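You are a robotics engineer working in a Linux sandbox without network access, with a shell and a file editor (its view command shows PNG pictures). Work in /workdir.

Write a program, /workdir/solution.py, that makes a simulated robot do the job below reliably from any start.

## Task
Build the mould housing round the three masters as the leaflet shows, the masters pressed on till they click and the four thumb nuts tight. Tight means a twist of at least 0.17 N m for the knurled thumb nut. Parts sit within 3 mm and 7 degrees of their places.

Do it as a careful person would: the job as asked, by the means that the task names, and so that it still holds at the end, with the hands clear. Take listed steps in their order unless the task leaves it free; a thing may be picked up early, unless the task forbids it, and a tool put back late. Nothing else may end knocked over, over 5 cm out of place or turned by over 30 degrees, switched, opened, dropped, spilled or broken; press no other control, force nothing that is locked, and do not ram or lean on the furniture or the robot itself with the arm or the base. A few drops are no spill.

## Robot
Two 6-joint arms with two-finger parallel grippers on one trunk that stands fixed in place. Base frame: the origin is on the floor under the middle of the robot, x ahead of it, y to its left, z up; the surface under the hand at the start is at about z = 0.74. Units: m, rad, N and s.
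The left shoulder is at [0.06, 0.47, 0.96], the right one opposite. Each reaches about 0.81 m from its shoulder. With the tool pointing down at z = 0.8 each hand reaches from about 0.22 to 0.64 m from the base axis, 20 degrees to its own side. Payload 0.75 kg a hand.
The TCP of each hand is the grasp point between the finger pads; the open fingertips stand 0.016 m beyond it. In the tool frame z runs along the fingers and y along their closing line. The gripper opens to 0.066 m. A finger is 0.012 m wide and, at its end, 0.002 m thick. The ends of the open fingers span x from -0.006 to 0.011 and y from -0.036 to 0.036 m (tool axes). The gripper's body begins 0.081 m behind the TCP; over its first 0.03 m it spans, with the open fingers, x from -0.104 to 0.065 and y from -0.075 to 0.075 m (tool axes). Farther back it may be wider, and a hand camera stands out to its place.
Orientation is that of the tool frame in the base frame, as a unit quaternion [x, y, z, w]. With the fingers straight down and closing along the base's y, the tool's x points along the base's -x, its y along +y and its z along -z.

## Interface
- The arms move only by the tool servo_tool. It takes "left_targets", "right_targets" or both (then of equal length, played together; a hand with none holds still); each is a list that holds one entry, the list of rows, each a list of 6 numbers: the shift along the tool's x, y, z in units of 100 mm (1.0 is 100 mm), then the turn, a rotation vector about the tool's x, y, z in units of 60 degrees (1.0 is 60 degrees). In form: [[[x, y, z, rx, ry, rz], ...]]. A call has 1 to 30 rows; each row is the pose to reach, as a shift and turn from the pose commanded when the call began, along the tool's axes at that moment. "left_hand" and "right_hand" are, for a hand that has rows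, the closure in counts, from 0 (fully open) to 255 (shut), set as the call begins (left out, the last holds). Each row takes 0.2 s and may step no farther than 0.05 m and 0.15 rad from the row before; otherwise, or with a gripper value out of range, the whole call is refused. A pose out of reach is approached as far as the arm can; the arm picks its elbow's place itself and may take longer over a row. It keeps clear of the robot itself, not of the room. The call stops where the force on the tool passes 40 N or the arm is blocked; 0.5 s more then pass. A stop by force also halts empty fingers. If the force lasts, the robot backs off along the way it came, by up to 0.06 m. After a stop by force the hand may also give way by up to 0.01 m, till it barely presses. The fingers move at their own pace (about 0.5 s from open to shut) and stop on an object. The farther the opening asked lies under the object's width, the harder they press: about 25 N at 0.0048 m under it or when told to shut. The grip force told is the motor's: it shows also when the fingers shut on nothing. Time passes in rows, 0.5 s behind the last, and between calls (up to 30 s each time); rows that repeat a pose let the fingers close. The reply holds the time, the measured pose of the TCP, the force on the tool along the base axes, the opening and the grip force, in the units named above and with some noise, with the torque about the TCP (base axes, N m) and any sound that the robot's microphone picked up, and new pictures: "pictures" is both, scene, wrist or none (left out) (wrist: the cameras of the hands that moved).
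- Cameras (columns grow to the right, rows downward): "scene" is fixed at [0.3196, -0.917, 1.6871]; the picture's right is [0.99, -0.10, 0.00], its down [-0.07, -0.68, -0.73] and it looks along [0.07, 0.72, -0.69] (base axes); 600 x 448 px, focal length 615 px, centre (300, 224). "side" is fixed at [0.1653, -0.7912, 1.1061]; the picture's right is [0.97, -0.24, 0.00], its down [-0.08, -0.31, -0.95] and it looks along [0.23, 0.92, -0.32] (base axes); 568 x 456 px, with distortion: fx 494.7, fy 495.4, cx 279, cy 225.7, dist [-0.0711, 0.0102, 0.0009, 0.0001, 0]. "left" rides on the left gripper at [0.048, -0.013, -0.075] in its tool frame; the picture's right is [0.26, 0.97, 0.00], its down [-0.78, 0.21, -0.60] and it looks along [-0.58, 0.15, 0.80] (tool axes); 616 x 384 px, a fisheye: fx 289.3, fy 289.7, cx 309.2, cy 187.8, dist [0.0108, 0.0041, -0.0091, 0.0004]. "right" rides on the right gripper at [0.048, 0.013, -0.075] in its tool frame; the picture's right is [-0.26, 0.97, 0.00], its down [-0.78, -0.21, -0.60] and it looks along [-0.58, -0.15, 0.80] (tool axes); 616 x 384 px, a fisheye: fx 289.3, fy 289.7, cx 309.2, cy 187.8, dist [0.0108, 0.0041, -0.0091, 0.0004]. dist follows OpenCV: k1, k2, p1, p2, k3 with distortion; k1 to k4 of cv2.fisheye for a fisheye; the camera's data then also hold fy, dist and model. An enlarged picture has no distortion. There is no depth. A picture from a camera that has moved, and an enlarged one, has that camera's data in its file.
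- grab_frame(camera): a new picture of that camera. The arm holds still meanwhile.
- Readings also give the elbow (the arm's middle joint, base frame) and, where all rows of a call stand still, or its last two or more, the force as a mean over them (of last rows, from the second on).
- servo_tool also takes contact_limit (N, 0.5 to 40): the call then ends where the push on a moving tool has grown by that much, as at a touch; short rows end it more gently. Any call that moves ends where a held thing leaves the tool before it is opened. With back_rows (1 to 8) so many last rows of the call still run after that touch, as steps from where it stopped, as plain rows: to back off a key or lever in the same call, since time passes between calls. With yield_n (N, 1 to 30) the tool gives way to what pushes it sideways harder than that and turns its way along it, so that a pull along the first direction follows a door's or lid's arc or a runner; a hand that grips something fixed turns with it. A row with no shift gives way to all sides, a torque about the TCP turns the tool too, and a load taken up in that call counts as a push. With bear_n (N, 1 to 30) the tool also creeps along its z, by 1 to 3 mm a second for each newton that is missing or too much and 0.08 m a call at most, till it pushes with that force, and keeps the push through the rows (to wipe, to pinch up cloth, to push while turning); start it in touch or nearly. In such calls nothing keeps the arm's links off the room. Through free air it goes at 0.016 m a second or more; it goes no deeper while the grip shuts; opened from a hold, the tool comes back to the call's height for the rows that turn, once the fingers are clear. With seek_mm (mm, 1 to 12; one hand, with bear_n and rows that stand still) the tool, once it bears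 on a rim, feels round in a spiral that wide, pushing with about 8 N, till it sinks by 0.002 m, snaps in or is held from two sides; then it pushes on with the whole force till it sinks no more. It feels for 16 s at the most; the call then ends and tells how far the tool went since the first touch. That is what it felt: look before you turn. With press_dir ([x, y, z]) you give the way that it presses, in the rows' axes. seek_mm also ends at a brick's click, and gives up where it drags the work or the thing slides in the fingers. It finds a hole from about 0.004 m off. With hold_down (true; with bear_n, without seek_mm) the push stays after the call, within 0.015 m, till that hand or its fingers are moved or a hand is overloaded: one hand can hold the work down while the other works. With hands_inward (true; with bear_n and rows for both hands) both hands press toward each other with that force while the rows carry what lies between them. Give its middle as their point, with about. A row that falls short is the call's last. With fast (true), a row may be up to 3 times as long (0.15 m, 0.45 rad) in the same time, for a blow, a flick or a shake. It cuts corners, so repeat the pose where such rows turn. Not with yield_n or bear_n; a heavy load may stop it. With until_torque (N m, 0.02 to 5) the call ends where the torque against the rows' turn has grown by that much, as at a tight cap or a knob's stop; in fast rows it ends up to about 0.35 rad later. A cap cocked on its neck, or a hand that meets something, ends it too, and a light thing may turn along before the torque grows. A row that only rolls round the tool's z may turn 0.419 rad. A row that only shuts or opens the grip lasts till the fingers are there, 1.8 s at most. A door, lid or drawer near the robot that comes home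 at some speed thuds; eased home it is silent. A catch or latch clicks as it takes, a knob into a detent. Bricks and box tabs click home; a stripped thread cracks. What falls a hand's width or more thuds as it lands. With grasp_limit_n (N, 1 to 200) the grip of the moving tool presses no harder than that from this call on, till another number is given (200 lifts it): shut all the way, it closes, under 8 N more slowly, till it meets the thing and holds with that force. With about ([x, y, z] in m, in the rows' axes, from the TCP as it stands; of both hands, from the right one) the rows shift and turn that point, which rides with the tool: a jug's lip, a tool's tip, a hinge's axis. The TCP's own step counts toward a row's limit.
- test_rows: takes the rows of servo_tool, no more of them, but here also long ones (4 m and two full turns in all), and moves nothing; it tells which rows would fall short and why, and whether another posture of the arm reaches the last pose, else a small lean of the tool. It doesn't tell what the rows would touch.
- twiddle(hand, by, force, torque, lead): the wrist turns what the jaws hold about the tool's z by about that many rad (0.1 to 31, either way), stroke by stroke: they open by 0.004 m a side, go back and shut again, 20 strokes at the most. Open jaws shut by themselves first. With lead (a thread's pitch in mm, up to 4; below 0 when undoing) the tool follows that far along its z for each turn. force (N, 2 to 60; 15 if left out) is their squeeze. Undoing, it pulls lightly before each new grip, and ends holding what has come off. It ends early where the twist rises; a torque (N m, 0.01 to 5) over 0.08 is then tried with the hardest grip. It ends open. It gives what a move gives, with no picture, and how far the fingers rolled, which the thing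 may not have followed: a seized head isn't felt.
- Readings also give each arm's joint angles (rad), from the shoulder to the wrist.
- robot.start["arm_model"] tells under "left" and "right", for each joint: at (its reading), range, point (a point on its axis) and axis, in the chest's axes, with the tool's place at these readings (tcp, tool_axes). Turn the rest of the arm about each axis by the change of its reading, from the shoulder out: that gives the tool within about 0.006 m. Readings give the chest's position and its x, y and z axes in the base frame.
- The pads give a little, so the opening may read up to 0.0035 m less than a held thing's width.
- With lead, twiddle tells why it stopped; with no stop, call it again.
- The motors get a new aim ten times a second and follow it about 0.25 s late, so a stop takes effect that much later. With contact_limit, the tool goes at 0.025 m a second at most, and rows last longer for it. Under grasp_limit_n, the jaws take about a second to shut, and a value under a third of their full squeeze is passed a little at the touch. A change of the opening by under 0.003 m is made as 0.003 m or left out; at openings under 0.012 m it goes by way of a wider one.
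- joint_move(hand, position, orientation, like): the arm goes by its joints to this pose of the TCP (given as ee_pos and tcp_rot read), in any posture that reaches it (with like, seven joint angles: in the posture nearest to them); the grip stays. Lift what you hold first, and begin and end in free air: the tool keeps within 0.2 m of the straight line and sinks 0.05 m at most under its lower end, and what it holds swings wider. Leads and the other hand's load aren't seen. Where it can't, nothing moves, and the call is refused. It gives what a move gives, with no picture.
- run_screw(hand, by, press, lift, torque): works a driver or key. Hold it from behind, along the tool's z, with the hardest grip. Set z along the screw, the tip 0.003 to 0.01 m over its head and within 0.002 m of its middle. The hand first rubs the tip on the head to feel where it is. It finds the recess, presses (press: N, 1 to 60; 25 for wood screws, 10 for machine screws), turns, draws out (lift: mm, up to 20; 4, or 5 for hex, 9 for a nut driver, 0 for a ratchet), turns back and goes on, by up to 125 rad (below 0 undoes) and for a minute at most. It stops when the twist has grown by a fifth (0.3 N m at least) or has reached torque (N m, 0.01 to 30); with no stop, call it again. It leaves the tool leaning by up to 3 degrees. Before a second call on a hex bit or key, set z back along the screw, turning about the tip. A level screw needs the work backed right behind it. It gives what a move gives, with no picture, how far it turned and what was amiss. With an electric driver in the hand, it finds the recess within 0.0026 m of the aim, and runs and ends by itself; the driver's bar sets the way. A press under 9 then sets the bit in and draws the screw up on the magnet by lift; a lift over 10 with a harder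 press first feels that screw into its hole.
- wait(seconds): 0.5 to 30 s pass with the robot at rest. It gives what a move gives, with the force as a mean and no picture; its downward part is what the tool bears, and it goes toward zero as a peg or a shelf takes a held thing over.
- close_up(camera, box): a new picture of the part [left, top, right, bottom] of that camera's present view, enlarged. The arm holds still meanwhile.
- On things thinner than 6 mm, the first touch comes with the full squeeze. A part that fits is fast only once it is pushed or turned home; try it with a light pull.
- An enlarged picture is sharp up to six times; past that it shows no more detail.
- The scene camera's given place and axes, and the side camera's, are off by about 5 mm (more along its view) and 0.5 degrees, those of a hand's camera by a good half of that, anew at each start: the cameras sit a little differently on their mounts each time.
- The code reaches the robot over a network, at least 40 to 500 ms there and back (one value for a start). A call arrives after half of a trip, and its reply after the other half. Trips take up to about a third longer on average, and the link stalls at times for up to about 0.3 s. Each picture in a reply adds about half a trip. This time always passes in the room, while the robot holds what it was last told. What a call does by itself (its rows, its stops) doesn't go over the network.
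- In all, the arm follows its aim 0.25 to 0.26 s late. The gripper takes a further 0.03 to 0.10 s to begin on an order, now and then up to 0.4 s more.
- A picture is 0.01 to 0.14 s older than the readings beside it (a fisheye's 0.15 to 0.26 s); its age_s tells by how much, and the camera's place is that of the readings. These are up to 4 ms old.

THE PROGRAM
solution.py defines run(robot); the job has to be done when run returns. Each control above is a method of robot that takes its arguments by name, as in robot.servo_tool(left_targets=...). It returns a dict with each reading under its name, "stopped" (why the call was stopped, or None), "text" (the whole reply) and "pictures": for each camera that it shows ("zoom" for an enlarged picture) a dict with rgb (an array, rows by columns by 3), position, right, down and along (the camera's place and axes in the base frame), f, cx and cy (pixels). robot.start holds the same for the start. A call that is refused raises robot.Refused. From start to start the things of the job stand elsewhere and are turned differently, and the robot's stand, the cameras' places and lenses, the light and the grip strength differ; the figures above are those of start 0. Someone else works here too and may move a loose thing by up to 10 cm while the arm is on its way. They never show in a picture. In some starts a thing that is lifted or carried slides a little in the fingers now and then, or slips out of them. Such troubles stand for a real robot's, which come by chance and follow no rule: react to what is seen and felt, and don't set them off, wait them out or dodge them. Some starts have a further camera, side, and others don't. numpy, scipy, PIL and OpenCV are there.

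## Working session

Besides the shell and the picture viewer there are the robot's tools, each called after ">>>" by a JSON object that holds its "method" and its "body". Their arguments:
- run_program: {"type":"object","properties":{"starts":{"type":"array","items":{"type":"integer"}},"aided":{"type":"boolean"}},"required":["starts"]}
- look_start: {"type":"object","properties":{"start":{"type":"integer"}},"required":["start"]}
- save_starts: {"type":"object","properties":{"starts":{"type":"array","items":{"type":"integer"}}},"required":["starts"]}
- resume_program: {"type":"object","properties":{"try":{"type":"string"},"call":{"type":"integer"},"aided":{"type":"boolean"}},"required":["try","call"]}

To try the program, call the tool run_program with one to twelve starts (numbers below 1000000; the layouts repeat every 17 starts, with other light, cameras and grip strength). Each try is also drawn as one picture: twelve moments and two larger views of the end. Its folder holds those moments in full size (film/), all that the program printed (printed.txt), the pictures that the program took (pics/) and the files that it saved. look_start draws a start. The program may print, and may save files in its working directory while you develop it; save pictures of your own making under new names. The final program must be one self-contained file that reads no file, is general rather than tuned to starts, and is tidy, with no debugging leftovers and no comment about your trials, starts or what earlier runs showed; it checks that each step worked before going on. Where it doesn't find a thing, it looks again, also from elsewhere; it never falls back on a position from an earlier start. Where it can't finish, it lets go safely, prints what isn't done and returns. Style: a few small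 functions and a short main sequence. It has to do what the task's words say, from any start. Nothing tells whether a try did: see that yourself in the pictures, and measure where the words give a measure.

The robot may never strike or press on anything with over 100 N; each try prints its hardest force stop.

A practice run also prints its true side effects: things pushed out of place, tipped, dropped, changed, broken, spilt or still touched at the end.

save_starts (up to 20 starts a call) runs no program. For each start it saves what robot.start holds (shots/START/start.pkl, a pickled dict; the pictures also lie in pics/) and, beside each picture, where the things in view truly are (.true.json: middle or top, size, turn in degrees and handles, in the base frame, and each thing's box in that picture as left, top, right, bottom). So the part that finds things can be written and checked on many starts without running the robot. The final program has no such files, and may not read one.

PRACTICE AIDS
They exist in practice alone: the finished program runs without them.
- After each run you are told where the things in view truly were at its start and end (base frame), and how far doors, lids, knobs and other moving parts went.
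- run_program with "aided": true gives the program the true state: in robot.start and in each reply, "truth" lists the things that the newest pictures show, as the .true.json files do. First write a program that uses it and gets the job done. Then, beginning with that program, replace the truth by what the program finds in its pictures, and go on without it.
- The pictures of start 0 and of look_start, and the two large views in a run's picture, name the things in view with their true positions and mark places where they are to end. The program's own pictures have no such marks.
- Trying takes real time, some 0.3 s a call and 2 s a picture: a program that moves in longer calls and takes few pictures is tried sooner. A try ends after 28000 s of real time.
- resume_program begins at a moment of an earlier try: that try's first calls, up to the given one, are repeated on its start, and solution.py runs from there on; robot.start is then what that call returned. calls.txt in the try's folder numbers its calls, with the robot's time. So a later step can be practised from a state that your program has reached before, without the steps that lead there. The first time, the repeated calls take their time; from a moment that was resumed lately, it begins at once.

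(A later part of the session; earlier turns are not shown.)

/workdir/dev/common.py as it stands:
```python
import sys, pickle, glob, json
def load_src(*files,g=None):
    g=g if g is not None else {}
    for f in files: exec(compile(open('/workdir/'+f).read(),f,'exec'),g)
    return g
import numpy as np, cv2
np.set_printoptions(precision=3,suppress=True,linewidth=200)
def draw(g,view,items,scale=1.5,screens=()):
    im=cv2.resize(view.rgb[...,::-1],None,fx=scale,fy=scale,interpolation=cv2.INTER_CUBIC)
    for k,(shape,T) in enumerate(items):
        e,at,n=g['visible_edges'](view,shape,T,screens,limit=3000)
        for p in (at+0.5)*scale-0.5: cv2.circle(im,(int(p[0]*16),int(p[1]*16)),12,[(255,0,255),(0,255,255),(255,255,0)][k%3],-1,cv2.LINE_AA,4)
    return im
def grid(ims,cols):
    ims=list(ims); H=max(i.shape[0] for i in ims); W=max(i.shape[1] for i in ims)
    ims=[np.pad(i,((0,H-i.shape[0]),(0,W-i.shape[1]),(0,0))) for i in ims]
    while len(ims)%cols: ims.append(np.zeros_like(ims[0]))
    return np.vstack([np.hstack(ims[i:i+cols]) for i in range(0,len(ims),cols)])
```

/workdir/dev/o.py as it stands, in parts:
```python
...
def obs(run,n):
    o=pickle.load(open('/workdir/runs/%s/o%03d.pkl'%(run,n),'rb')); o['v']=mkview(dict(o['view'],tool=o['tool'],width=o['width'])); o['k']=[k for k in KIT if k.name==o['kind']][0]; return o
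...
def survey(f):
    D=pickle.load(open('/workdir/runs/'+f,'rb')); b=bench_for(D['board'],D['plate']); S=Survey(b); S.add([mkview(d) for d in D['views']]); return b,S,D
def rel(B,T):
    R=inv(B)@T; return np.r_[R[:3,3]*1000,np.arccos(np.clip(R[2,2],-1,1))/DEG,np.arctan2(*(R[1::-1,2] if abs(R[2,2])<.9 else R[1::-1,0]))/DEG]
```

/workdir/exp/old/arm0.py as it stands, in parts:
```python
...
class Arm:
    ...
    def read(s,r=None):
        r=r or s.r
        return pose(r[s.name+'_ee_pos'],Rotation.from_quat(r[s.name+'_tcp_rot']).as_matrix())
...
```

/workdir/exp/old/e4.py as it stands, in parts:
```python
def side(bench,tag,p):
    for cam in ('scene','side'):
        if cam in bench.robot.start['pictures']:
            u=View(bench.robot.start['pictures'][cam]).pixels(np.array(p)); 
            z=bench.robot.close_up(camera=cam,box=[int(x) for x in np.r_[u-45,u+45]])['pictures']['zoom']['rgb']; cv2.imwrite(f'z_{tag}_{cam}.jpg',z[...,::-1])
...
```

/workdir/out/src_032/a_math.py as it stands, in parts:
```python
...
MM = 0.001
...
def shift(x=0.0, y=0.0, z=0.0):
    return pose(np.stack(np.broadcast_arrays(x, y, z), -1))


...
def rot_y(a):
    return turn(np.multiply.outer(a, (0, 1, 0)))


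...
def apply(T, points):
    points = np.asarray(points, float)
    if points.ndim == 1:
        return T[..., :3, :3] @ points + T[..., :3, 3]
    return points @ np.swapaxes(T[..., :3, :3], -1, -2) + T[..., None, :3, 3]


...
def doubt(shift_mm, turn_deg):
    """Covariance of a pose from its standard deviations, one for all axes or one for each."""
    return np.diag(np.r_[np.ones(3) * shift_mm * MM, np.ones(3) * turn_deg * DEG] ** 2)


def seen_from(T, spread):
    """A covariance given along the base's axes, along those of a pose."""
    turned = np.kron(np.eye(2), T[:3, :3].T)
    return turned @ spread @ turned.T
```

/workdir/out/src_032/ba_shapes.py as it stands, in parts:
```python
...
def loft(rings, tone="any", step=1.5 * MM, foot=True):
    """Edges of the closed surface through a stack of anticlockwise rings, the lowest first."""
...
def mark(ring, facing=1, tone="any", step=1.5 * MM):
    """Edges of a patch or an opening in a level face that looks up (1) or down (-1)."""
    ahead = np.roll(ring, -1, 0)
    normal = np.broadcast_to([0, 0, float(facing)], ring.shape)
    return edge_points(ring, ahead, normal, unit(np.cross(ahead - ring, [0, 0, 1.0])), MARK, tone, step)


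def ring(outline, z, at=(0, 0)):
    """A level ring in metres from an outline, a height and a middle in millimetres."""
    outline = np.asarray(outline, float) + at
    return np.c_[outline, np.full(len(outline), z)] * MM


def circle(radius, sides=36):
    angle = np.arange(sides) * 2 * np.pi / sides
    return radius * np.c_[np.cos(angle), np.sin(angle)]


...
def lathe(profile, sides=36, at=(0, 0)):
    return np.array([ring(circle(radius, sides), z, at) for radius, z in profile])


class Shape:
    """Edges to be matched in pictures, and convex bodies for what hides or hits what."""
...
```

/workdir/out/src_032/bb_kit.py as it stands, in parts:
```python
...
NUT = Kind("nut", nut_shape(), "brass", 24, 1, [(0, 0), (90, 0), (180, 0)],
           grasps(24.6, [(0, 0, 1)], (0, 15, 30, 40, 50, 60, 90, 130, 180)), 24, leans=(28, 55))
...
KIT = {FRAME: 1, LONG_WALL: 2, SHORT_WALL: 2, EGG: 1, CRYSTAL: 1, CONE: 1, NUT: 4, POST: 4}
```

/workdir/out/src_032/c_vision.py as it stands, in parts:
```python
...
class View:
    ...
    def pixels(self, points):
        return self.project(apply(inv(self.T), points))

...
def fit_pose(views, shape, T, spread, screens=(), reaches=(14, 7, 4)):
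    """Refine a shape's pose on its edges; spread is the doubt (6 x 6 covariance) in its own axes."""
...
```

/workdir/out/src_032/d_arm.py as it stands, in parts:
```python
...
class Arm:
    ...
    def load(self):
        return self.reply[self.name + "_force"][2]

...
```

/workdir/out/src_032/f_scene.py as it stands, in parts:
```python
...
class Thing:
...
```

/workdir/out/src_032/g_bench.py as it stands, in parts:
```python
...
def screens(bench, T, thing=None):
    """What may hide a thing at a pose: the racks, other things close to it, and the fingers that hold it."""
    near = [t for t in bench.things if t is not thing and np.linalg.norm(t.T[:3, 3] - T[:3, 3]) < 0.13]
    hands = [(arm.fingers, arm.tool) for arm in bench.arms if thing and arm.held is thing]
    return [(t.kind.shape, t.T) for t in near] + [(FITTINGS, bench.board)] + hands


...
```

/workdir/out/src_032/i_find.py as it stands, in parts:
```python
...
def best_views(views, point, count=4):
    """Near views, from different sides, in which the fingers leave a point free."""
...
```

```bash
cd /workdir && cat src/c_vision.py src/f_scene.py src/ba_shapes.py; cat dev/ed.py dev/o.py
```

```text
# ---------------------------------------------------------------- pictures

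class View:
    """A picture and its camera; T takes the camera's axes (right, down, along) to the base frame."""

    def __init__(self, picture):
        self.rgb = picture["rgb"]
        axes = np.c_[picture["right"], picture["down"], picture["along"]]
        self.T = pose(picture["position"], Rotation.from_matrix(axes).as_matrix())
        self.focal = np.array([picture["f"], picture.get("fy", picture["f"])])
        self.centre = np.array([picture["cx"], picture["cy"]]) - 0.5
        self.fisheye = picture.get("model") == "fisheye"
        self.dist = picture.get("dist", np.zeros(4))
        self.size = np.array(self.rgb.shape[1::-1])
        self.screens, self.slopes = [], {}

    def bend(self, a):
        k = self.dist
        if self.fisheye:
            return a * (1 + a ** 2 * (k[0] + a ** 2 * (k[1] + a ** 2 * (k[2] + a ** 2 * k[3]))))
        return a * (1 + a ** 2 * (k[0] + a ** 2 * k[1]))

    def project(self, points):
        """Pixels of points given in the camera's axes."""
        off = np.maximum(np.hypot(points[..., 0], points[..., 1]), 1e-9)
        if self.fisheye:
            a = np.minimum(np.arctan2(off, points[..., 2]), 1.4)
        else:
            a = np.minimum(off / np.maximum(points[..., 2], 1e-6), 1.7)
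        return points[..., :2] * (self.bend(a) / off)[..., None] * self.focal + self.centre

    def pixels(self, points):
        return self.project(apply(inv(self.T), points))

    def rays(self, pixels):
        """Directions in the base frame in which these pixels look."""
        flat = (np.asarray(pixels, float) - self.centre) / self.focal
        bent = np.maximum(np.linalg.norm(flat, axis=-1, keepdims=True), 1e-9)
        a = bent
        for _ in range(5):
            a = a + bent - self.bend(a)
        a = a if self.fisheye else np.arctan(a)
        return np.concatenate([flat / bent * np.sin(a), np.cos(a)], -1) @ self.T[:3, :3].T

    def ground(self, pixels, height):
        """Where the pixels' rays meet a level plane."""
        rays = self.rays(pixels)
        return self.T[:3, 3] + rays * (height - self.T[2, 3]) / np.minimum(rays[..., 2:], -1e-3)

    def inside(self, pixels, margin=3):
        return ((pixels > margin) & (pixels < self.size - 1 - margin)).all(-1)

    def sample(self, pixels, image=None):
        image = self.rgb if image is None else image
        grid = np.asarray(pixels, np.float32).reshape(len(pixels), -1, 2)
        colours = cv2.remap(image, grid, None, cv2.INTER_LINEAR, borderMode=cv2.BORDER_REPLICATE)
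        return colours.reshape(pixels.shape[:-1] + image.shape[2:]).astype(np.float32)

    def shows(self, grid, screens=()):
        """Where a fine grid of points is not hidden."""
        coarse = grid[1::3, 1::3]
        seen = self.clear(coarse.reshape(-1, 3), screens, 3 * MM).reshape(coarse.shape[:2]).astype(np.uint8)
        return cv2.resize(seen, grid.shape[1::-1], interpolation=cv2.INTER_NEAREST) > 0

    def slope(self, tone, blur):
        """The gradient of a tone's level, or of the brightness."""
        if (tone, blur) not in self.slopes:
            blurred = cv2.GaussianBlur(self.rgb.astype(np.float32), (0, 0), 0.7 * blur)
            level = tone_level(blurred, TONES[tone]) if tone else blurred.mean(2)
            self.slopes[tone, blur] = np.dstack(np.gradient(level)[::-1]) * blur
        return self.slopes[tone, blur]

    def clear(self, points, screens=(), grow=1.0 * MM):
        """Which points of the base frame are in the picture and not behind one of the screens."""
        seen = self.inside(self.pixels(points))
        for shape, T in list(screens) + self.screens:
            back = inv(T)
            seen[seen] = ~shape.hides(apply(back, self.T[:3, 3]), apply(back, points[seen]), grow)
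        return seen


def tone_level(colours, tone):
    """How much of a tone the colours have, on about the scale of the grey levels."""
    r, g, b = np.moveaxis(colours, -1, 0)
    light = 40 + (r + g + b) / 3
    if tone == "white":
        return np.minimum(np.minimum(r, g), b)
    if tone == "black":
        return -1.5 * np.maximum(np.maximum(r, g), b)
    excess = {"red": r - np.maximum(g, b), "orange": r - b, "purple": (r + b) / 2 - g,
              "brass": (r + g) / 2 - b, "blue": b - r}[tone]
    return 120 * excess / light


def visible_edges(view, shape, T, screens=(), limit=500):
    """The shape's edge points that show in the view, their pixels and their outward normals there."""
    edges, eye = shape.edges, apply(inv(T), view.T[:3, 3])
    sight = unit(eye - edges["at"])
    a, b = (sight * edges["face"]).sum(1), (sight * edges["other"]).sum(1)
    outline = (a > 0) != (b > 0)
    shows = np.choose(edges["kind"], [outline, (a > 0) | (b > 0), a > 0.1])
    shows &= np.abs((sight * edges["along"]).sum(1)) < 0.97
    edges, outline = edges[shows], outline[shows]
    shows = view.clear(apply(T, edges["at"]), screens)
    shows[shows] = ~shape.hides(eye, edges["at"][shows], -0.15 * MM)
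    keep = np.flatnonzero(shows)[::int(shows.sum() // limit) + 1]
    edges = edges[keep]
    edges["tone"][~outline[keep] & (edges["kind"] == CREASE) & (edges["tone"] != 1)] = 0
    local = inv(view.T) @ T
    at = view.project(apply(local, edges["at"]))
    normal = unit(view.project(apply(local, edges["at"] + 0.1 * MM * edges["along"])) - at) @ [[0, -1], [1, 0]]
    outward = np.where((edges["kind"] == MARK)[:, None] | (edges["tone"] == 1)[:, None],
                       edges["other"], edges["face"] + edges["other"])
    outward = view.project(apply(local, edges["at"] + 0.1 * MM * outward)) - at
    return edges, at, normal * np.where((outward * normal).sum(1) < 0, -1, 1)[:, None]


def edge_strength(view, edges, at, normal, reach):
    """Contrast across each edge point, for every pixel from -reach to reach along its normal."""
    steps = np.arange(-reach - 1, reach + 2)
    line = at[:, None] + steps[:, None] * normal[:, None]
    side = normal[:, None, ::-1] * [1, -1]
    colours = sum(view.sample(line + k * side) for k in (-1.5, 0, 1.5)) / 3
    strength = np.linalg.norm(colours[:, 2:] - colours[:, :-2], axis=2) / np.sqrt(3)
    for tone in set(edges["tone"]) - {0}:
        mine = edges["tone"] == tone
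        level = tone_level(colours[mine], TONES[tone])
        strength[mine] = np.maximum(level[:, :-2] - level[:, 2:], 0)
    return strength * view.inside(line[:, 1:-1], 1)


def edge_peaks(strength, count=4):
    """Offsets and weights of the strongest steps in each row."""
    left, mid, right = strength[:, :-2], strength[:, 1:-1], strength[:, 2:]
    height = np.where((mid > left) & (mid >= right) & (mid > 4), mid, 0)
    offset = np.arange(mid.shape[1]) - mid.shape[1] // 2 + 0.5 * (right - left) / np.maximum(2 * mid - left - right, 1e-3)
    best = np.argsort(-height, 1)[:, :count]
    height = np.take_along_axis(height, best, 1)
    return np.take_along_axis(offset, best, 1), height ** 2 / (height ** 2 + 15 ** 2)


def edge_rates(view, T, points, normal):
    """How far the edge points move along their normals for each small motion of the pose."""
    local = inv(view.T) @ T
    at = view.project(apply(local, points))
    moves = [np.broadcast_to(axis, points.shape) for axis in np.eye(3)] + [np.cross(axis, points) for axis in np.eye(3)]
    moved = view.project(apply(local, points + 1e-5 * np.array(moves)))
    return ((moved - at) * normal).sum(2).T / 1e-5


class Fit:
    """A pose found in pictures: support is the share of the edge points that were seen where expected."""

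    def __init__(self, T, support=0.0, count=0, information=None):
        self.T, self.support, self.count, self.information = T, support, count, information


def fit_pose(views, shape, T, spread, screens=(), reaches=(14, 7, 4)):
    """Refine a shape's pose on its edges; spread is the doubt (6 x 6 covariance) in its own axes."""
    prior, expected = np.linalg.inv(spread), T
    for reach in reaches:
        rates, offsets, weights, tones = [], [], [], []
        for view in views:
            edges, at, normal = visible_edges(view, shape, T, screens)
            if len(edges):
                offset, weight = edge_peaks(edge_strength(view, edges, at, normal, reach))
                rates.append(edge_rates(view, T, edges["at"], normal))
                offsets.append(offset)
                weights.append(weight)
                tones.append(edges["tone"])
        if sum(map(len, rates)) < 12:
            return Fit(expected, information=prior)
        rates, offsets, weights, tones = map(np.concatenate, (rates, offsets, weights, tones))
        drift, step = to_vector(inv(expected) @ T), np.zeros(6)
        for width in np.geomspace(reach / 2.5, max(reach / 8, 0.6), 7):
            miss = offsets - (rates @ step)[:, None]
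            share = weights * np.exp(-0.5 * (miss / width) ** 2)
            share /= share.sum(1, keepdims=True) + 0.1
            trust = share.sum(1) / (2.5 * width) ** 2
            information = rates.T @ (rates * trust[:, None])
            pull = rates.T @ (share * offsets).sum(1) / (2.5 * width) ** 2
            step = np.linalg.solve(information + prior, pull - prior @ drift)
        T = T @ from_vector(step)
    leeway = np.maximum(0.3 * MM * np.linalg.norm(rates[:, :3], axis=1), 1)[:, None]
    found = (weights * np.exp(-0.5 * ((offsets - (rates @ step)[:, None]) / leeway) ** 2)).max(1)
    support = np.average(found, weights=np.where((tones == 0) & (leeway[:, 0] > 1), 0.3, 1))
    return Fit(T, support, len(rates), information)


def slid(views, shape, T, slides, blur, screens=()):
    """How well a shape's edges match after the best of some shifts, and its pose then."""
    score, count = np.zeros(len(slides)), 20
    for view in views:
        edges, at, normal = visible_edges(view, shape, T, screens, 150)
        offsets = view.pixels(T[:3, 3] + slides) - view.pixels(T[:3, 3])
        count += len(edges)
        for tone in set(edges["tone"]):
            mine = edges["tone"] == tone
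            pixels = at[mine] + offsets[:, None]
            fall = -(view.sample(pixels, view.slope(tone, blur)) * normal[mine]).sum(2)
            score += (np.clip(fall if tone else 0.6 * abs(fall), 0, 20 if tone else 10) * view.inside(pixels)).sum(1)
    return score.max() / count, pose(slides[score.argmax()]) @ T


def nudged(view, shape, guesses, reach):
    """The guess whose edges match best when it is slid across the picture by up to reach pixels."""
    stride, middle = max(reach // 18, 2), guesses[0][:3, 3]
    rays = view.rays(view.pixels(middle) + np.mgrid[-reach:reach + 1:stride, -reach:reach + 1:stride].reshape(2, -1).T)
    slides = view.T[:3, 3] + rays * np.linalg.norm(middle - view.T[:3, 3]) - middle
    return best_of(slid([view], shape, T, slides, stride) for T in guesses)[1]


# ---------------------------------------------------------------- the scene and what may hit what

BOARD, TABLE_EDGE, LEAFLET_EDGE = (-185, 115, 340), -225, 160
RACKS = [(SHORT_WALL, -85), (SHORT_WALL, -30), (LONG_WALL, 25), (LONG_WALL, 80)]
RACK_Y, FRAME_REST = -225, (40, 230)
HOMES = [(FRAME, shift(*np.array([*FRAME_REST, 3]) * MM))] + [(kind, shift(x * MM, RACK_Y * MM, 10 * MM)) for kind, x in RACKS]
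TALLEST, LOOSE_TOP = 70 * MM, 48 * MM
STAND_FRONT, STAND_TOP = 0.183, 0.846


def fittings_shape():
    """The wooden blocks that hold the walls and the rails under the frame, in the plate's axes."""
    blocks = [prism(oblong(4.7, 5.8), -BOARD_DEPTH, 0, (x + 7.2 * a, RACK_Y + 0.72 * b * kind.half[1] / MM))
              for kind, x in RACKS for a in (1, -1) for b in (1, -1)]
    rails = [prism(oblong(60, 6), -BOARD_DEPTH, 0, np.add(FRAME_REST, (0, y))) for y in (40, -40)]
    return Shape([], blocks + rails)


FITTINGS = fittings_shape()
STUD_GUARDS = Shape([], [prism(circle(6, 12), STUD_TOP - 1, STUD_TOP, at) for at in STUDS])


class Thing:
    def __init__(self, kind, T):
        self.kind, self.T, self.slot = kind, T, None

    @property
    def corners(self):
        return apply(self.T, self.kind.shape.corners)


def ground_height(x, y):
    """Height of the board or the table at places given in the plate's axes."""
    on_board = (x > BOARD[0] * MM) & (x < BOARD[1] * MM) & (abs(y) < BOARD[2] * MM)
    return -np.where(on_board, BOARD_DEPTH, TABLE_DEPTH) * MM


class Relief:
    """A height map of everything in the way, widened by each of a few margins."""

    LOW, SIZE, MARGINS = np.array([-0.45, -0.6]), (850, 1200), (1, 3, 7)

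    def __init__(self, board, plate, things, leaflet_edge, blind):
        self.back = inv(board)
        x, y = np.ix_(*(low + np.arange(n) * MM for low, n in zip(self.LOW, self.SIZE)))
        self.heights = np.float32(ground_height(x, y))
        for shape, T in [(PLATE, plate), (FITTINGS, board)] + [(thing.kind.shape, thing.T) for thing in things]:
            self.stamp(apply(self.back @ T, shape.skin(0.7 * MM)))
        self.ground = self.heights.copy()
        self.stamp(apply(self.back @ plate, STUD_GUARDS.skin(0.7 * MM)))
        if blind:
            self.heights[:] = TALLEST + 20 * MM
        stand = board[0, 0] * x + board[0, 1] * y + board[0, 3] < STAND_FRONT
        self.heights[stand] = np.maximum(self.heights[stand], STAND_TOP - board[2, 3])
        self.heights = np.maximum(self.heights, np.float32(2.5 * (x - np.interp(y, *leaflet_edge)) - TABLE_DEPTH * MM))
        discs = [cv2.getStructuringElement(cv2.MORPH_ELLIPSE, (2 * m + 1,) * 2) for m in self.MARGINS]
        self.maps = [cv2.dilate(self.heights, disc) for disc in discs]

    def cells(self, points):
        cells = ((points[..., :2] - self.LOW) / MM + 0.5).astype(np.int32)
        return np.clip(cells[..., 0], 0, self.SIZE[0] - 1), np.clip(cells[..., 1], 0, self.SIZE[1] - 1)

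    def stamp(self, points):
        np.maximum.at(self.heights, self.cells(points), np.float32(points[:, 2]))

    def dropped(self, shape, T):
        """A pose moved up or down till the shape lies on what is under it."""
        points = apply(self.back @ T, shape.skin(3 * MM))
        return shift(z=np.sort(self.ground[self.cells(points)] - points[:, 2])[-4]) @ T

    def room(self, poses, points):
        """For each pose, with how many of the margins the points that ride on it stay clear."""
        levels, points = [np.zeros(0, int)], np.float32(points)
        for k in range(0, len(poses), 200):
            moved = apply(np.float32(self.back @ poses[k:k + 200]), points)
            which, low = np.nonzero((moved[..., 2] < TALLEST + 21 * MM) | (moved[..., 0] > LEAFLET_EDGE * MM))
            cells, height = self.cells(moved[which, low]), moved[which, low, 2]
            levels.append(sum(np.bincount(which, height <= heights[cells], len(moved)) == 0 for heights in self.maps))
        return np.concatenate(levels)


@functools.cache
def hand_points(half_opening):
    """Points on the hand, those of the palm set out a little, and between fingers that are wide apart."""
    palm = [solid.skin(step * MM) for solid, step in zip(PALM.solids, (10, 8, 10, 30))]
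    palm = [points + 3 * MM * unit(points - solid.middle) for points, solid in zip(palm, PALM.solids)]
    fingers = [solid.skin(step * MM) for solid, step in zip(finger_shape(half_opening).solids, (4, 8, 12) * 2)]
    gaps = [block((-x, x), (0,), (z,)) for x, z in ((16, -25), (23, -41), (30, -58)) if half_opening > 14]
    return np.concatenate(fingers + gaps + palm)


# ---------------------------------------------------------------- shapes

class Solid:
    """A convex body, kept as its bounding planes."""

    def __init__(self, points):
        hull = ConvexHull(points)
        self.planes = np.unique(hull.equations.round(6), axis=0)
        self.corners, self.facets = hull.points[hull.vertices], hull.points[hull.simplices]
        self.middle = self.corners.mean(0)
        self.radius = np.linalg.norm(self.corners - self.middle, axis=1).max()

    def distance(self, points):
        return (points @ self.planes[:, :3].T + self.planes[:, 3]).max(-1)

    def skin(self, step):
        """Points all over the surface, no more than about a step apart."""
        points = []
        for a, b, c in self.facets:
            n = int(max(np.linalg.norm([a - b, b - c, c - a], axis=1)) / step) + 1
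            u, v = np.nonzero(np.add.outer(np.arange(n + 1), np.arange(n + 1)) <= n)
            points.append(a + np.outer(u, b - a) / n + np.outer(v, c - a) / n)
        points = np.concatenate([self.corners] + points)
        return points[np.unique(np.floor(points / step), axis=0, return_index=True)[1]]

    def hides(self, eye, points, grow):
        """Which of the points cannot be seen from the eye because of this body."""
        sight = points - eye
        to_middle = self.middle - eye
        along = np.clip(sight @ to_middle / (sight * sight).sum(1), 0, 1)
        near = np.linalg.norm(along[:, None] * sight - to_middle, axis=1) < self.radius + 2 * abs(grow)
        rate = sight[near] @ self.planes[:, :3].T
        rate[np.abs(rate) < 1e-12] = 1e-12
        meet = (grow - self.planes[:, :3] @ eye - self.planes[:, 3]) / rate
        enter = np.where(rate < 0, meet, 0).max(1)
        near[near] = enter < np.minimum(np.where(rate > 0, meet, 1).min(1), 1)
        return near


EDGE = np.dtype([("at", float, 3), ("along", float, 3), ("face", float, 3), ("other", float, 3),
                 ("kind", int), ("tone", int)])
SMOOTH, CREASE, MARK = range(3)
TONES = ("any", "white", "red", "orange", "purple", "brass", "blue", "black")


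def edge_points(starts, ends, faces, others, kind, tone, step):
    """Points strung along straight edges, each with the normals of the two faces that meet there."""
    length = np.linalg.norm(ends - starts, axis=1)
    count = np.where(length > 1e-6, np.maximum(np.round(length / step), 1), 0).astype(int)
    which = np.repeat(np.arange(len(count)), count)
    share = (np.arange(len(which)) - np.repeat(np.cumsum(count) - count, count) + 0.5) / count[which]
    edges = np.zeros(len(which), EDGE)
    edges["at"] = starts[which] + share[:, None] * (ends - starts)[which]
    edges["along"] = unit(ends - starts)[which]
    edges["face"], edges["other"] = faces[which], others[which]
    if kind is None:
        kind = np.where((edges["face"] * edges["other"]).sum(1) < 0.93, CREASE, SMOOTH)
    edges["kind"], edges["tone"] = kind, TONES.index(tone)
    return edges


def loft(rings, tone="any", step=1.5 * MM, foot=True):
    """Edges of the closed surface through a stack of anticlockwise rings, the lowest first."""
    rings = np.asarray(rings, float)
    ahead = np.roll(rings, -1, 1)
    sides = unit(np.cross(ahead[1:] - rings[:-1], rings[1:] - ahead[:-1]))
    cap = np.broadcast_to([0, 0, 1.0], (1,) + rings.shape[1:])
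    faces = np.concatenate([-cap, sides, cap])
    first = 0 if foot else 1
    around = [a[first:].reshape(-1, 3) for a in (rings, ahead, faces[1:], faces[:-1])]
    upward = [a.reshape(-1, 3) for a in (rings[:-1], rings[1:], sides, np.roll(sides, 1, 1))]
    return np.concatenate([edge_points(*lines, None, tone, step) for lines in (around, upward)])


def mark(ring, facing=1, tone="any", step=1.5 * MM):
    """Edges of a patch or an opening in a level face that looks up (1) or down (-1)."""
    ahead = np.roll(ring, -1, 0)
    normal = np.broadcast_to([0, 0, float(facing)], ring.shape)
    return edge_points(ring, ahead, normal, unit(np.cross(ahead - ring, [0, 0, 1.0])), MARK, tone, step)


def ring(outline, z, at=(0, 0)):
    """A level ring in metres from an outline, a height and a middle in millimetres."""
    outline = np.asarray(outline, float) + at
    return np.c_[outline, np.full(len(outline), z)] * MM


def circle(radius, sides=36):
    angle = np.arange(sides) * 2 * np.pi / sides
    return radius * np.c_[np.cos(angle), np.sin(angle)]


def oblong(x, y, corner=0.0):
    """Outline of a rectangle with these half sizes and this corner radius."""
    signs = np.array([[1, 1], [-1, 1], [-1, -1], [1, -1]])
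    if not corner:
        return signs * [x, y]
    arcs = [np.roll(circle(corner, 20), -5 * k, 0)[:6] for k in range(4)]
    return np.concatenate([sign * [x - corner, y - corner] + arc for sign, arc in zip(signs, arcs)])


def prism(outline, low, high, at=(0, 0)):
    return np.array([ring(outline, low, at), ring(outline, high, at)])


def lathe(profile, sides=36, at=(0, 0)):
    return np.array([ring(circle(radius, sides), z, at) for radius, z in profile])


class Shape:
    """Edges to be matched in pictures, and convex bodies for what hides or hits what."""

    def __init__(self, edges, bodies):
        self.edges = np.concatenate(edges) if edges else np.zeros(0, EDGE)
        self.solids = [Solid(np.reshape(points, (-1, 3))) for points in bodies]
        self.corners = np.concatenate([solid.corners for solid in self.solids])

    def distance(self, points):
        return np.min([solid.distance(points) for solid in self.solids], 0)

    @functools.cache
    def skin(self, step):
        points = np.concatenate([solid.skin(step) for solid in self.solids])
        return points[self.distance(points) > -0.5 * MM]

    def hides(self, eye, points, grow):
        hidden = np.zeros(len(points), bool)
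        for solid in self.solids:
            hidden |= solid.hides(eye, points, grow)
        return hidden
def sub(f,a,b,n=1):
    s=open(f).read()
    if s.count(a)<1: print('NOT FOUND',f,repr(a[:70])); return
    open(f,'w').write(s.replace(a,b) if n==0 else s.replace(a,b,n))
def cut(f,start,end,new=''):
    s=open(f).read(); i=s.index(start); j=s.index(end,i) if end else len(s); open(f,'w').write(s[:i]+new+s[j:])
exec(open('/workdir/dev/sv.py').read())
def obs(run,n):
    o=pickle.load(open('/workdir/runs/%s/o%03d.pkl'%(run,n),'rb')); o['v']=mkview(dict(o['view'],tool=o['tool'],width=o['width'])); o['k']=[k for k in KIT if k.name==o['kind']][0]; return o
def bench_for(B,P=None):
    b=Bench.__new__(Bench); b.board=B; b.plate=B if P is None else P; b.things=[]; b.arms=[]; b.blind=False; return b
def survey(f):
    D=pickle.load(open('/workdir/runs/'+f,'rb')); b=bench_for(D['board'],D['plate']); S=Survey(b); S.add([mkview(d) for d in D['views']]); return b,S,D
def rel(B,T):
    R=inv(B)@T; return np.r_[R[:3,3]*1000,np.arccos(np.clip(R[2,2],-1,1))/DEG,np.arctan2(*(R[1::-1,2] if abs(R[2,2])<.9 else R[1::-1,0]))/DEG]
```

```bash
cd /workdir && cat dev/nuts.py; cat dev/sv.py | head -30; ls runs/032_start46/survey*; grep -n "STOCK\|TROUBLE" -A1 runs/032_start46/log.txt | cut -c1-260; grep -n "  1[37][0-9] nut" runs/032_start46/log.txt | cut -c1-200
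```

```text
import sys,re,glob,numpy as np
def nums(s): return np.array([float(x) for x in re.findall(r'-?\d+\.?\d*',s)])
for d in sorted(glob.glob('runs/%s_start*'%sys.argv[1])):
    L=open(d+'/log.txt').read().split('\n'); slot=-1; plate=np.zeros(5); seat=None; line=''
    print('##',d.split('start')[1],'L%d'%(int(d.split('start')[1])%17))
    for l in L:
        m=re.search(r'=== slot (\d+)',l)
        if m: slot=int(m.group(1))
        if slot<12: continue
        n=l[1:].split(' ')[0]
        m=re.search(r'seat (\w+) lean (\d+) \[(.*)\]',l)
        if m: seat=nums(m.group(3)); print(line); line=' s%d %s%s @%s'%(slot,m.group(1)[0],m.group(2),n); st=0
        m=re.search(r' (plate|byframe) \[(.*)\] sup ([\d.]+) (\d+)',l)
        if m and m.group(1)=='plate': plate=nums(m.group(2)); psup=m.group(3)
        m=re.search(r'gate h ([-\d.]+) stray ([\d.]+)',l)
        if m: line+=' |g%.1f'%float(m.group(2))
        m=re.search(r'end h ([-\d.]+) stray ([\d.]+) load ([-\d.]+)',l)
        if m: line+=' h%.1f s%.1f'%(float(m.group(1)),float(m.group(2))); st=1
        m=re.search(r'nut (held)? fit \[(.*?)\] sup ([\d.]+)',l)
        if m and seat is not None and st:
            f=nums(m.group(2)); a=np.radians(plate[4]); R=np.array([[np.cos(a),np.sin(a)],[-np.sin(a),np.cos(a)]]); o=R@(f[:2]-plate[:2])-seat[:2]
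            if m.group(1) and st==1: line+=' [%.1f %.1f z%.1f]'%(*o,f[2]); st=2
            elif not m.group(1): line+=' FREE[%.1f %.1f z%.1f t%.0f %s]'%(*o,f[2],f[3],m.group(3)); st=0
        if 'TROUBLE' in l: line+=' !!'+re.sub(r'.*persist:\d+ ','',l)[:28]+'@'+n; st=0
        m=re.search(r'TIGHT.*turned (\d+) (\w+) span (\d+) lean (\d+)',l)
        if m: line+=' TIGHT %s sp%s l%s'%(m.group(1),m.group(3),m.group(4))
    print(line)
import sys; sys.path.insert(0,'/workdir/dev')
from common import *
import glob,os
g=load_src(*sorted(os.path.relpath(f,'/workdir') for f in glob.glob('/workdir/src/[a-p]*.py')))
globals().update({k:v for k,v in g.items() if not k.startswith('__')})
STARTS=[0,1,2,3,4,6,7,8,9,10,15,16]
def mkview(d):
    v=View.__new__(View); v.__dict__.update(d); v.slopes={}; v.screens=[(finger_shape(round(d.get('width',.066)/2/MM)),d['tool'])]; return v
def load(s):
    D=pickle.load(open('/workdir/runs/024_start%d/survey.pkl'%s,'rb')); return [mkview(d) for d in D['views']],D['board'],D['truth'],D
KN={'egg':EGG,'cone':CONE,'crystal':CRYSTAL,'post':POST,'long':LONG_WALL,'short':SHORT_WALL,'frame':FRAME,'nut':NUT}
def truths(T,B):
    fr=[t for t in T if 'frame' in t['name']][0]['centre']; P=np.array([fr[0]-.04,fr[1]-.23,.763]); out=[]
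    for t in T:
        k=[v for n,v in KN.items() if n in t['name']]
        if not k: continue
        p=np.array(t['centre'])-P
        if not any(o[0] is k[0] and np.linalg.norm(o[1]-p)<.005 for o in out): out.append((k[0],p,t['yaw'],t['tilt']))
    return out
runs/032_start46/survey100.pkl
runs/032_start46/survey1170.pkl
runs/032_start46/survey1380.pkl
runs/032_start46/survey1650.pkl
runs/032_start46/survey897.pkl
1:[12 24] TROUBLE find_plate:1107 < get_ready:1994 < persist:2137 the base plate is not found
2:[26 53] TROUBLE find_plate:1107 < get_ready:1994 < persist:2137 the base plate is not found
3:[100 202] STOCK 12 views; missing [] cpu 45
4-[100 202]    frame [40, 230, 3, 0, 0]; short wall [-85, -225, 10, 0, 0]; short wall [-31, -225, 10, 0, 0]; long wall [25, -224, 10, 0, 0]; long wall [79, -225, 10, 0, 0]; egg [-110, -95, 1, 105, -171]; crystal [-135, 100, 6, 0, 0]; cone [-90, 49, -3, 109, -5
--
159:[840 1063] TROUBLE route:1066 < travel:1071 < bring:1712 < insert:1781 < carry:2059 < seat:2074 < fill:2091 < persist:2137 no clear way for the right arm
160-[849 1076]    71 long wall held fit [-145.4 -293.3   30.3    8.3  -31.6] sup 0.60 103 change [-0.2 -0.1 -0.4 -8.3  0.2  0.3]
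--
163:[897 1152] STOCK 12 views; missing [] cpu 77
164-[897 1152]    frame [41, 230, 3, 0, 0]; short wall [-85, -225, 10, 0, 0]; short wall [-30, -224, 10, 0, 0]; long wall [-146, -299, 10, 0, -33]; nut [8, -323, -5, 0, -152]; nut [-193, -161, -12, 57, -176]; nut [-75, 215, -5, 0, -105]; nut [-178, -230, -5, 0
--
210:[1136 1433] TROUBLE travel:1072 < bring:1712 < insert:1781 < carry:2059 < seat:2074 < fill:2091 < persist:2137 the left arm was stopped on its way
211-[1170 1496]    96 byframe [  -4.5   -5.6   47.4    0.1 -178.1] sup 0.70 1279
--
213:[1170 1496] STOCK 12 views; missing [] cpu 92
214-[1170 1496]    nut [8, -323, -5, 0, -152]; nut [-193, -161, -11, 56, -177]; nut [-50, 199, -6, 0, -3]; nut [-178, -230, -5, 0, 1]
--
258:[1346 1823] TROUBLE travel:1072 < bring:1712 < insert:1781 < carry:2059 < seat:2074 < fill:2091 < persist:2137 the left arm was stopped on its way
259-[1380 1887]    129 byframe [  -7.9   -5.    47.4    0.1 -178.5] sup 0.69 1118
--
261:[1380 1887] STOCK 12 views; missing [] cpu 104
262-[1380 1887]    nut [7, -323, -5, 0, -132]; nut [-194, -161, -13, 54, -179]; nut [-111, -154, -6, 0, 124]
--
323:[1598 2094] TROUBLE travel:1072 < bring:1712 < insert:1781 < carry:2059 < seat:2074 < fill:2091 < persist:2137 the left arm was stopped on its way
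324-[1606 2104]    175 nut held fit [-144.4  172.3   13.6    1.5 -116.5] sup 0.57 63 change [ 0.6 -0.1 -0.4  1.5  0.4 -0. ]
--
328:[1650 2178] STOCK 12 views; missing [] cpu 114
329-[1650 2178]    nut [7, -323, -5, 0, 0]; nut [-194, -161, -13, 52, -177]; nut [-144, 172, -6, 0, -1]
--
406:[1930 2449] TROUBLE look:1906 < regrip:1928 < turn:1940 < tighten:1956 < screw_down:1981 < fill:2098 < persist:2137 the nut is not seen on its stud
407-[1930 2449] GAVE UP enough
264:[1383 1902]    131 nut  fit [-111.4 -153.7   -6.6    1.3  123.9] sup 0.49 70 change [-0.1  0.  -1.1  0.1 -1.3  0. ]
265:[1395 1914]    132 nut held fit [-112.5 -151.9   23.4    0.7  139. ] sup 0.59 58 change [-1.6 -0.1 -2.2  0.   2.  -0. ]
267:[1397 1917]    133 nut held fit [  21.6   68.4   83.     0.2 -178.3] sup 0.55 59 change [-0.  -0.1  0.8 -0.  -0.   0. ]
274:[1417 1934]    138 nut held fit [  35.9   71.6   57.7    0.4 -178.5] sup 0.63 59 change [-0.  -0.   0.   0.   0.2 -0. ]
275:[1425 1942]    139 nut held fit [  20.5   67.    81.7    0.6 -178.2] sup 0.52 58 change [ 0.   0.1 -0.5 -0.2  0.5 -0. ]
322:[1594 2089]    174 nut held fit [  31.2   76.2   58.4    8.6 -175.5] sup 0.54 63 change [-0.7  0.   0.5  0.2  0.6 -0. ]
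324:[1606 2104]    175 nut held fit [-144.4  172.3   13.6    1.5 -116.5] sup 0.57 63 change [ 0.6 -0.1 -0.4  1.5  0.4 -0. ]
325:[1617 2115]    176 nut  fit [-143.8  174.5   -7.6    0.4 -116.6] sup 0.58 89 change [ 0.2  0.3 -2.1  0.1  0.4 -0.4]
331:[1652 2188]    179 nut  fit [-145.4  173.5   -6.6    0.4   -1.3] sup 0.59 87 change [-1.5  1.1 -1.1  0.2 -0.4 -0.1]
```

```bash
cd /workdir && cat > /tmp/t1.py <<'E'
exec(open('/workdir/dev/o.py').read())
np.set_printoptions(precision=1,suppress=True)
for f in ['032_start46/survey1380.pkl','032_start46/survey1650.pkl','032_start46/survey1170.pkl']:
    b,S,D=survey(f)
    b.things=[Thing([k for k in KIT if k.name==n][0],T) for n,T,s in D['things'] if s]
    for n,T,s in D['things']:
        if n=='nut' and not s and abs(T[2,2])>.9:
            views=best_views(S.views,T[:3,3]); cov=screens(b,T)
            out=[]
            for U in (T,T@rot_y(np.pi)):
                fit=fit_pose(views,NUT.shape,U,doubt(3,8),cov,(7,4,3))
                lv=fit_pose(views,NUT.shape,U,seen_from(U,doubt((3,3,.05),(.05,.05,8))),cov,(7,4,3))
                out.append('free %s %.2f level %.2f'%(rel(b.board,fit.T)[:4],fit.support,lv.support))
            print(f[-8:-4],' | '.join(out))
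ims=[]
for n in (131,176,179,132,133):
    o=obs('032_start46',n); v=o['v']; p=v.pixels(o['T'][:3,3]).astype(int); r=int(v.focal[0]*.022/np.linalg.norm(v.T[:3,3]-o['T'][:3,3]))
    ims.append(cv2.resize(v.rgb[max(p[1]-r,0):p[1]+r,max(p[0]-r,0):p[0]+r,::-1],(300,300)))
import glob
for n in range(100,128):
    try: o=obs('032_start46',n)
    except: continue
    if o['kind']=='nut' and len(ims)<10:
        v=o['v']; p=v.pixels(o['T'][:3,3]).astype(int); r=int(v.focal[0]*.022/np.linalg.norm(v.T[:3,3]-o['T'][:3,3]))
        ims.append(cv2.resize(v.rgb[max(p[1]-r,0):p[1]+r,max(p[0]-r,0):p[0]+r,::-1],(300,300)))
cv2.imwrite('/workdir/out/t.jpg',np.vstack([np.hstack(ims[:5]),np.hstack(ims[5:10])]))
E
python3 /tmp/t1.py
```

```text
1380 free [   7.5 -323.1   -5.1    2.7] 0.62 level 0.61 | free [   7.5 -323.2   -0.9  176.5] 0.37 level 0.29
1380 free [-111.  -153.9   -7.7    8.1] 0.52 level 0.45 | free [-111.6 -153.6   -5.7  178.4] 0.41 level 0.41
1650 free [   7.4 -323.    -5.     3.2] 0.61 level 0.61 | free [   7.3 -323.2   -0.7  176.9] 0.37 level 0.29
1650 free [-145.   173.3   -9.1    0.7] 0.63 level 0.54 | free [-145.1  173.3   -6.4  175.6] 0.47 level 0.45
1170 free [   7.6 -323.    -4.9    3.1] 0.62 level 0.61 | free [   7.5 -323.1   -0.5  176.4] 0.38 level 0.29
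1170 free [-49.8 199.   -5.6   1.4] 0.68 level 0.68 | free [-49.8 199.1  -0.9 177.4] 0.38 level 0.30
1170 free [-177.6 -230.2   -4.9    4.2] 0.55 level 0.54 | free [-177.7 -230.    -0.6  174.4] 0.33 level 0.27
```

View /workdir/out/t.jpg

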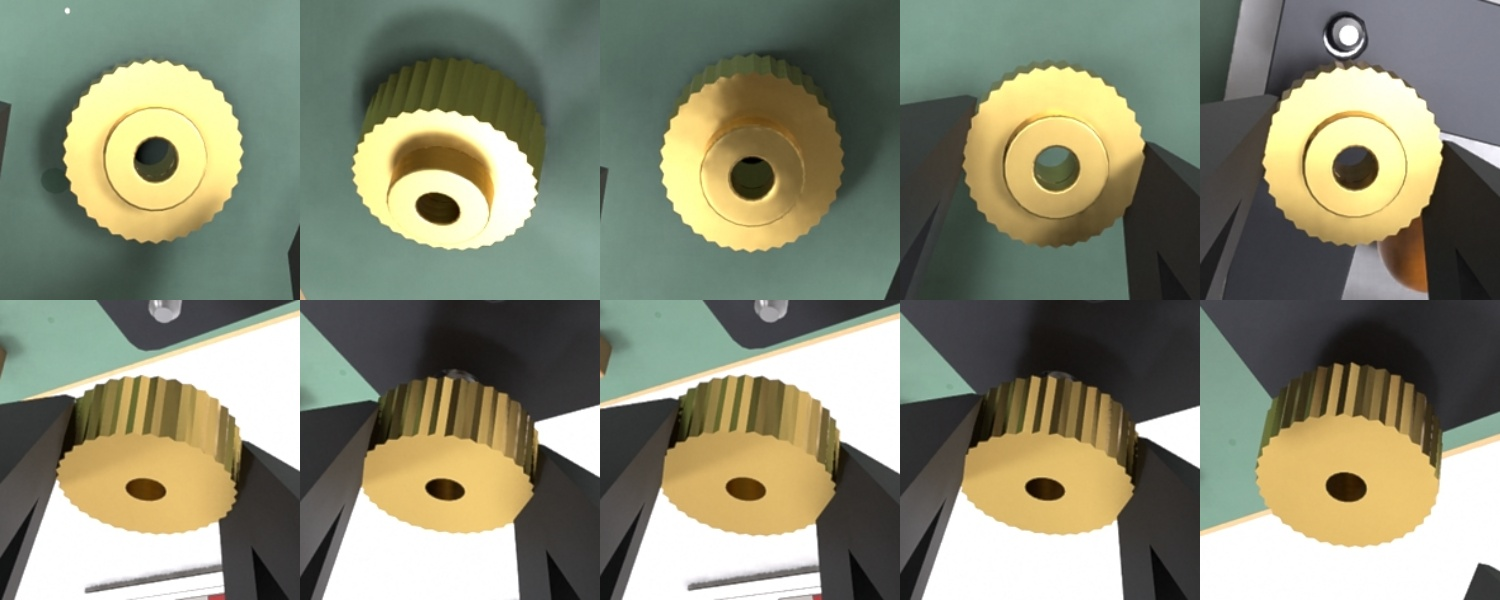

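```bash
cd /workdir && cat > /tmp/t1.py <<'E'
exec(open('/workdir/dev/o.py').read())
import glob,os
np.set_printoptions(precision=1,suppress=True)
RIM=Shape([mark(ring(circle(6,24),10.5),step=MM)],[lathe([(6,6.5),(6,10.5)],12)])
res=[]
for d in sorted(glob.glob('/workdir/runs/03[02]_start*')):
    run=os.path.basename(d)
    for f in sorted(glob.glob(d+'/o*.pkl')):
        n=int(f[-7:-4])
        if n<55 or os.path.getsize(f)<1000: continue
        o=pickle.load(open(f,'rb'))
        if o['kind']!='nut' or o['held'] or o['T'][2,2]<.95 or rel(o['board'],o['T'])[2]>20: continue
        o=obs(run,n)
        fit=fit_pose([o['v']],RIM,o['T'],doubt(.7,.1),reaches=(7,4))
        res.append((round(fit.support,2),run,n,fit.count))
res.sort(reverse=True); print(len(res),res[:14]); print(res[len(res)//2])
for n in (131,176,179,132,133,138,139,174,175):
    o=obs('032_start46',n); T=o['T']@shift(z=4*MM)@rot_y(np.pi)
    a=fit_pose([o['v']],NUT.shape,T,doubt(2,1),reaches=(14,7,4))
    sh=Shape([NUT.shape.edges,mark(ring(circle(6,24),-6.5),-1)],[s.corners for s in NUT.shape.solids])
    b=fit_pose([o['v']],sh,T,doubt(2,1),reaches=(14,7,4))
    disc, collar = lathe([(12.3, -2.5), (12.3, 6.5)]), lathe([(6, -6.5), (6, -2.5)])
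    sh=Shape([loft(disc, "brass"), loft(collar)] + [mark(ring(circle(2.73, 24), 6.5 * end), end) for end in (1, -1)], [disc[:, ::2], collar[:, ::3]])
    c=fit_pose([o['v']],sh,T,doubt(2,1),reaches=(14,7,4))
    print(n,'%.2f %.2f %.2f'%(a.support,b.support,c.support),rel(o['board'],c.T), 'rim %.2f'%fit_pose([o['v']],RIM,o['T'],doubt(.7,.1),reaches=(7,4)).support)
E
python3 /tmp/t1.py; cat dev/t_find.py | head -40
```

```text
86 [(np.float64(0.47), '030_start43', 123, 48), (np.float64(0.4), '032_start46', 131, 48), (np.float64(0.37), '032_start46', 179, 48), (np.float64(0.25), '032_start67', 92, 48), (np.float64(0.24), '032_start67', 128, 48), (np.float64(0.22), '032_start48', 142, 48), (np.float64(0.22), '032_start46', 127, 48), (np.float64(0.22), '030_start41', 112, 48), (np.float64(0.22), '030_start41', 103, 48), (np.float64(0.21), '032_start53', 126, 48), (np.float64(0.21), '032_start49', 144, 48), (np.float64(0.2), '032_start46', 98, 48), (np.float64(0.2), '030_start37', 82, 48), (np.float64(0.2), '030_start36', 132, 48)]
(np.float64(0.1), '032_start49', 78, 48)
131 0.39 0.36 0.56 [-111.2 -153.7   -4.3  177.7  -56.1] rim 0.40
176 0.37 0.35 0.53 [-143.9  174.2   -4.   179.7   63.3] rim 0.16
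179 0.39 0.38 0.58 [-145.3  173.5   -2.7  179.3  178.7] rim 0.37
132 0.36 0.35 0.51 [-112.6 -152.2   27.4  178.3  -40.9] rim 0.39
133 0.35 0.39 0.54 [ 21.7  68.4  87.8 179.3   1.7] rim 0.39
138 0.40 0.41 0.59 [ 35.9  71.6  62.4 179.5   1.5] rim 0.41
139 0.34 0.37 0.51 [ 20.6  67.   87.2 179.2   1.8] rim 0.40
174 0.42 0.44 0.60 [ 30.3  76.6  61.6 172.1   4.3] rim 0.59
175 0.40 0.41 0.57 [-144.9  170.9   16.2  178.    63.5] rim 0.53
exec(open('/workdir/dev/sv.py').read())
import time,types,functools
def bench_for(B):
    b=Bench.__new__(Bench); b.board=b.plate=B; b.things=[]; b.arms=[]; b.blind=False; return b
_acc=Survey.accept; REJ=[]
def acc(self,kind,fit,*a):
    r=_acc(self,kind,fit,*a); (REJ if not r else ACC).append(round(float(fit.support),2))
    if not r and VERB: print('   rej',kind.name,(inv(self.bench.board)@fit.T)[:3,3]*1000,fit.support)
    return r
VERB=os.environ.get('V')
Survey.accept=acc
for s in map(int,sys.argv[1:]):
    V,B,T,D=load(s); t0=time.time(); b=bench_for(B); S=Survey(b); S.add(V); TR=truths(T,B); REJ=[]; ACC=[]
    for kind,T0 in HOMES: S.accept(kind,S.fit(kind,B@T0),FAIR_MATCH)
    for kind in KIT: S.search(kind,[],lambda p:(print('   again',kind.name,apply(inv(B),p)*1000),[])[1])
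    print('== start',s,'time %.1f'%(time.time()-t0),'min acc',min(ACC),'rej',REJ)
    for kind,p,yaw,tl in TR:
        c=min([t for t in b.things if t.kind is kind],key=lambda t:np.linalg.norm((inv(B)@t.T)[:3,3]-p)); q=inv(B)@c.T
        tilt=np.degrees(np.arccos(np.clip(abs(q[2,2]) if kind.flips==2 else q[2,2],-1,1))); d=(q[:3,3]-p)*1000
        if np.linalg.norm(d)>3 or abs(tilt-tl)>3 or tl not in (0,90,105,108): print('  %-10s at %s tilt %d: err %s tilt %.0f'%(kind.name,np.round(p*1000),tl,d.round(1),tilt))
```

```bash
cd /workdir && cat > /tmp/t1.py <<'E'
exec(open('/workdir/dev/o.py').read())
import glob,os
np.set_printoptions(precision=1,suppress=True)
disc, collar = lathe([(12.3, -2.5), (12.3, 6.5)]), lathe([(6, -6.5), (6, -2.5)])
sh=Shape([loft(disc, "brass"), loft(collar)] + [mark(ring(circle(2.73, 24), 6.5 * end), end) for end in (1, -1)], [disc[:, ::2], collar[:, ::3]])
RIM=Shape([mark(ring(circle(6,24),-6.5),-1,step=MM)],[collar[:,::3]])
res=[]; side=[]
for d in sorted(glob.glob('/workdir/runs/03[02]_start*')):
    run=os.path.basename(d)
    for f in sorted(glob.glob(d+'/o*.pkl')):
        n=int(f[-7:-4])
        o=pickle.load(open(f,'rb'))
        if o['kind']!='nut' or o['held'] or rel(o['board'],o['T'])[2]>20: continue
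        o=obs(run,n); v=o['v']
        if o['T'][2,2]<.95:
            side.append((run[-2:],n,int(rel(o['board'],o['T'])[3]),*['%.2f'%fit_pose([v],s,T,doubt(2,2),reaches=(14,7,4)).support for s in (NUT.shape,sh) for T in (o['T'],o['T']@shift(z=4*MM)@rot_y(np.pi))])); continue
        up=fit_pose([v],sh,o['T'],doubt(2,1),reaches=(14,7,4))
        fl=fit_pose([v],sh,o['T']@shift(z=4*MM)@rot_y(np.pi),doubt(2,1),reaches=(14,7,4))
        rim=fit_pose([v],RIM,fl.T,doubt(.3,.1),reaches=(4,))
        res.append((round(float(rim.support),2),run,n,'%.2f %.2f'%(up.support,fl.support)))
res.sort(reverse=True); print(len(res),*res[:10],sep='\n'); print(res[len(res)//2]); print(*side,sep='\n')
E
python3 /tmp/t1.py
```

```text
100
(0.39, '030_start43', 123, '0.63 0.48')
(0.36, '032_start46', 179, '0.59 0.58')
(0.3, '032_start46', 131, '0.64 0.56')
(0.28, '032_start47', 4, '0.76 0.53')
(0.26, '032_start67', 92, '0.74 0.50')
(0.26, '032_start47', 1, '0.78 0.53')
(0.25, '032_start67', 128, '0.75 0.51')
(0.21, '030_start41', 103, '0.76 0.53')
(0.16, '030_start42', 150, '0.60 0.43')
(0.16, '030_start34', 98, '0.75 0.51')
(0.05, '030_start40', 86, '0.62 0.45')
('36', 89, 50, '0.40', '0.20', '0.40', '0.29')
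('38', 129, 90, '0.52', '0.28', '0.56', '0.38')
('42', 26, 89, '0.65', '0.39', '0.65', '0.54')
('42', 126, 25, '0.71', '0.35', '0.71', '0.48')
('53', 104, 54, '0.44', '0.25', '0.44', '0.37')
('56', 162, 90, '0.62', '0.31', '0.62', '0.42')
```

```bash
cd /workdir && cat > /tmp/t1.py <<'E'
exec(open('/workdir/dev/o.py').read())
import glob,os
np.set_printoptions(precision=1,suppress=True)
disc, collar = lathe([(12.3, -2.5), (12.3, 6.5)]), lathe([(6, -6.5), (6, -2.5)])
ims=[]
for run,n in [('030_start43',123),('032_start46',179),('032_start46',131),('032_start46',176),('032_start46',174),('032_start47',4),('032_start67',92),('032_start47',1),('032_start67',128),('030_start41',103)]:
    o=obs(run,n); v=o['v']; p=v.pixels(o['T'][:3,3]).astype(int); r=int(v.focal[0]*.018/np.linalg.norm(v.T[:3,3]-o['T'][:3,3]))
    im=v.rgb[...,::-1].copy()
    for rad,z,c in ((6,10.5,(255,0,255)),):
        for q in v.pixels(apply(o['T'],ring(circle(rad,24),z))): cv2.circle(im,(int(q[0]*16),int(q[1]*16)),12,c,-1,cv2.LINE_AA,4)
    ims.append(cv2.resize(im[max(p[1]-r,0):p[1]+r,max(p[0]-r,0):p[0]+r],(300,300)))
    print(run,n,r,['%.2f'%fit_pose([v],Shape([mark(ring(circle(rad,24),10.5),step=MM)],[collar]),o['T'],doubt(1,.1),reaches=(14,7,4)).support for rad in (5.5,6,6.5,7,7.5)])
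cv2.imwrite('/workdir/out/t.jpg',np.vstack([np.hstack(ims[:5]),np.hstack(ims[5:10])]))
E
python3 /tmp/t1.py
```

```text
030_start43 123 103 ['0.36', '0.48', '0.94', '0.84', '0.41']
032_start46 179 100 ['0.37', '0.35', '0.69', '0.67', '0.42']
032_start46 131 102 ['0.31', '0.44', '0.93', '0.80', '0.41']
032_start46 176 97 ['0.38', '0.43', '0.66', '0.70', '0.60']
032_start46 174 99 ['0.41', '0.60', '0.82', '0.71', '0.54']
032_start47 4 98 ['0.26', '0.26', '0.28', '0.34', '0.33']
032_start67 92 99 ['0.27', '0.25', '0.24', '0.30', '0.31']
032_start47 1 100 ['0.29', '0.27', '0.28', '0.34', '0.35']
032_start67 128 99 ['0.27', '0.24', '0.28', '0.33', '0.30']
030_start41 103 101 ['0.24', '0.22', '0.26', '0.30', '0.28']
```

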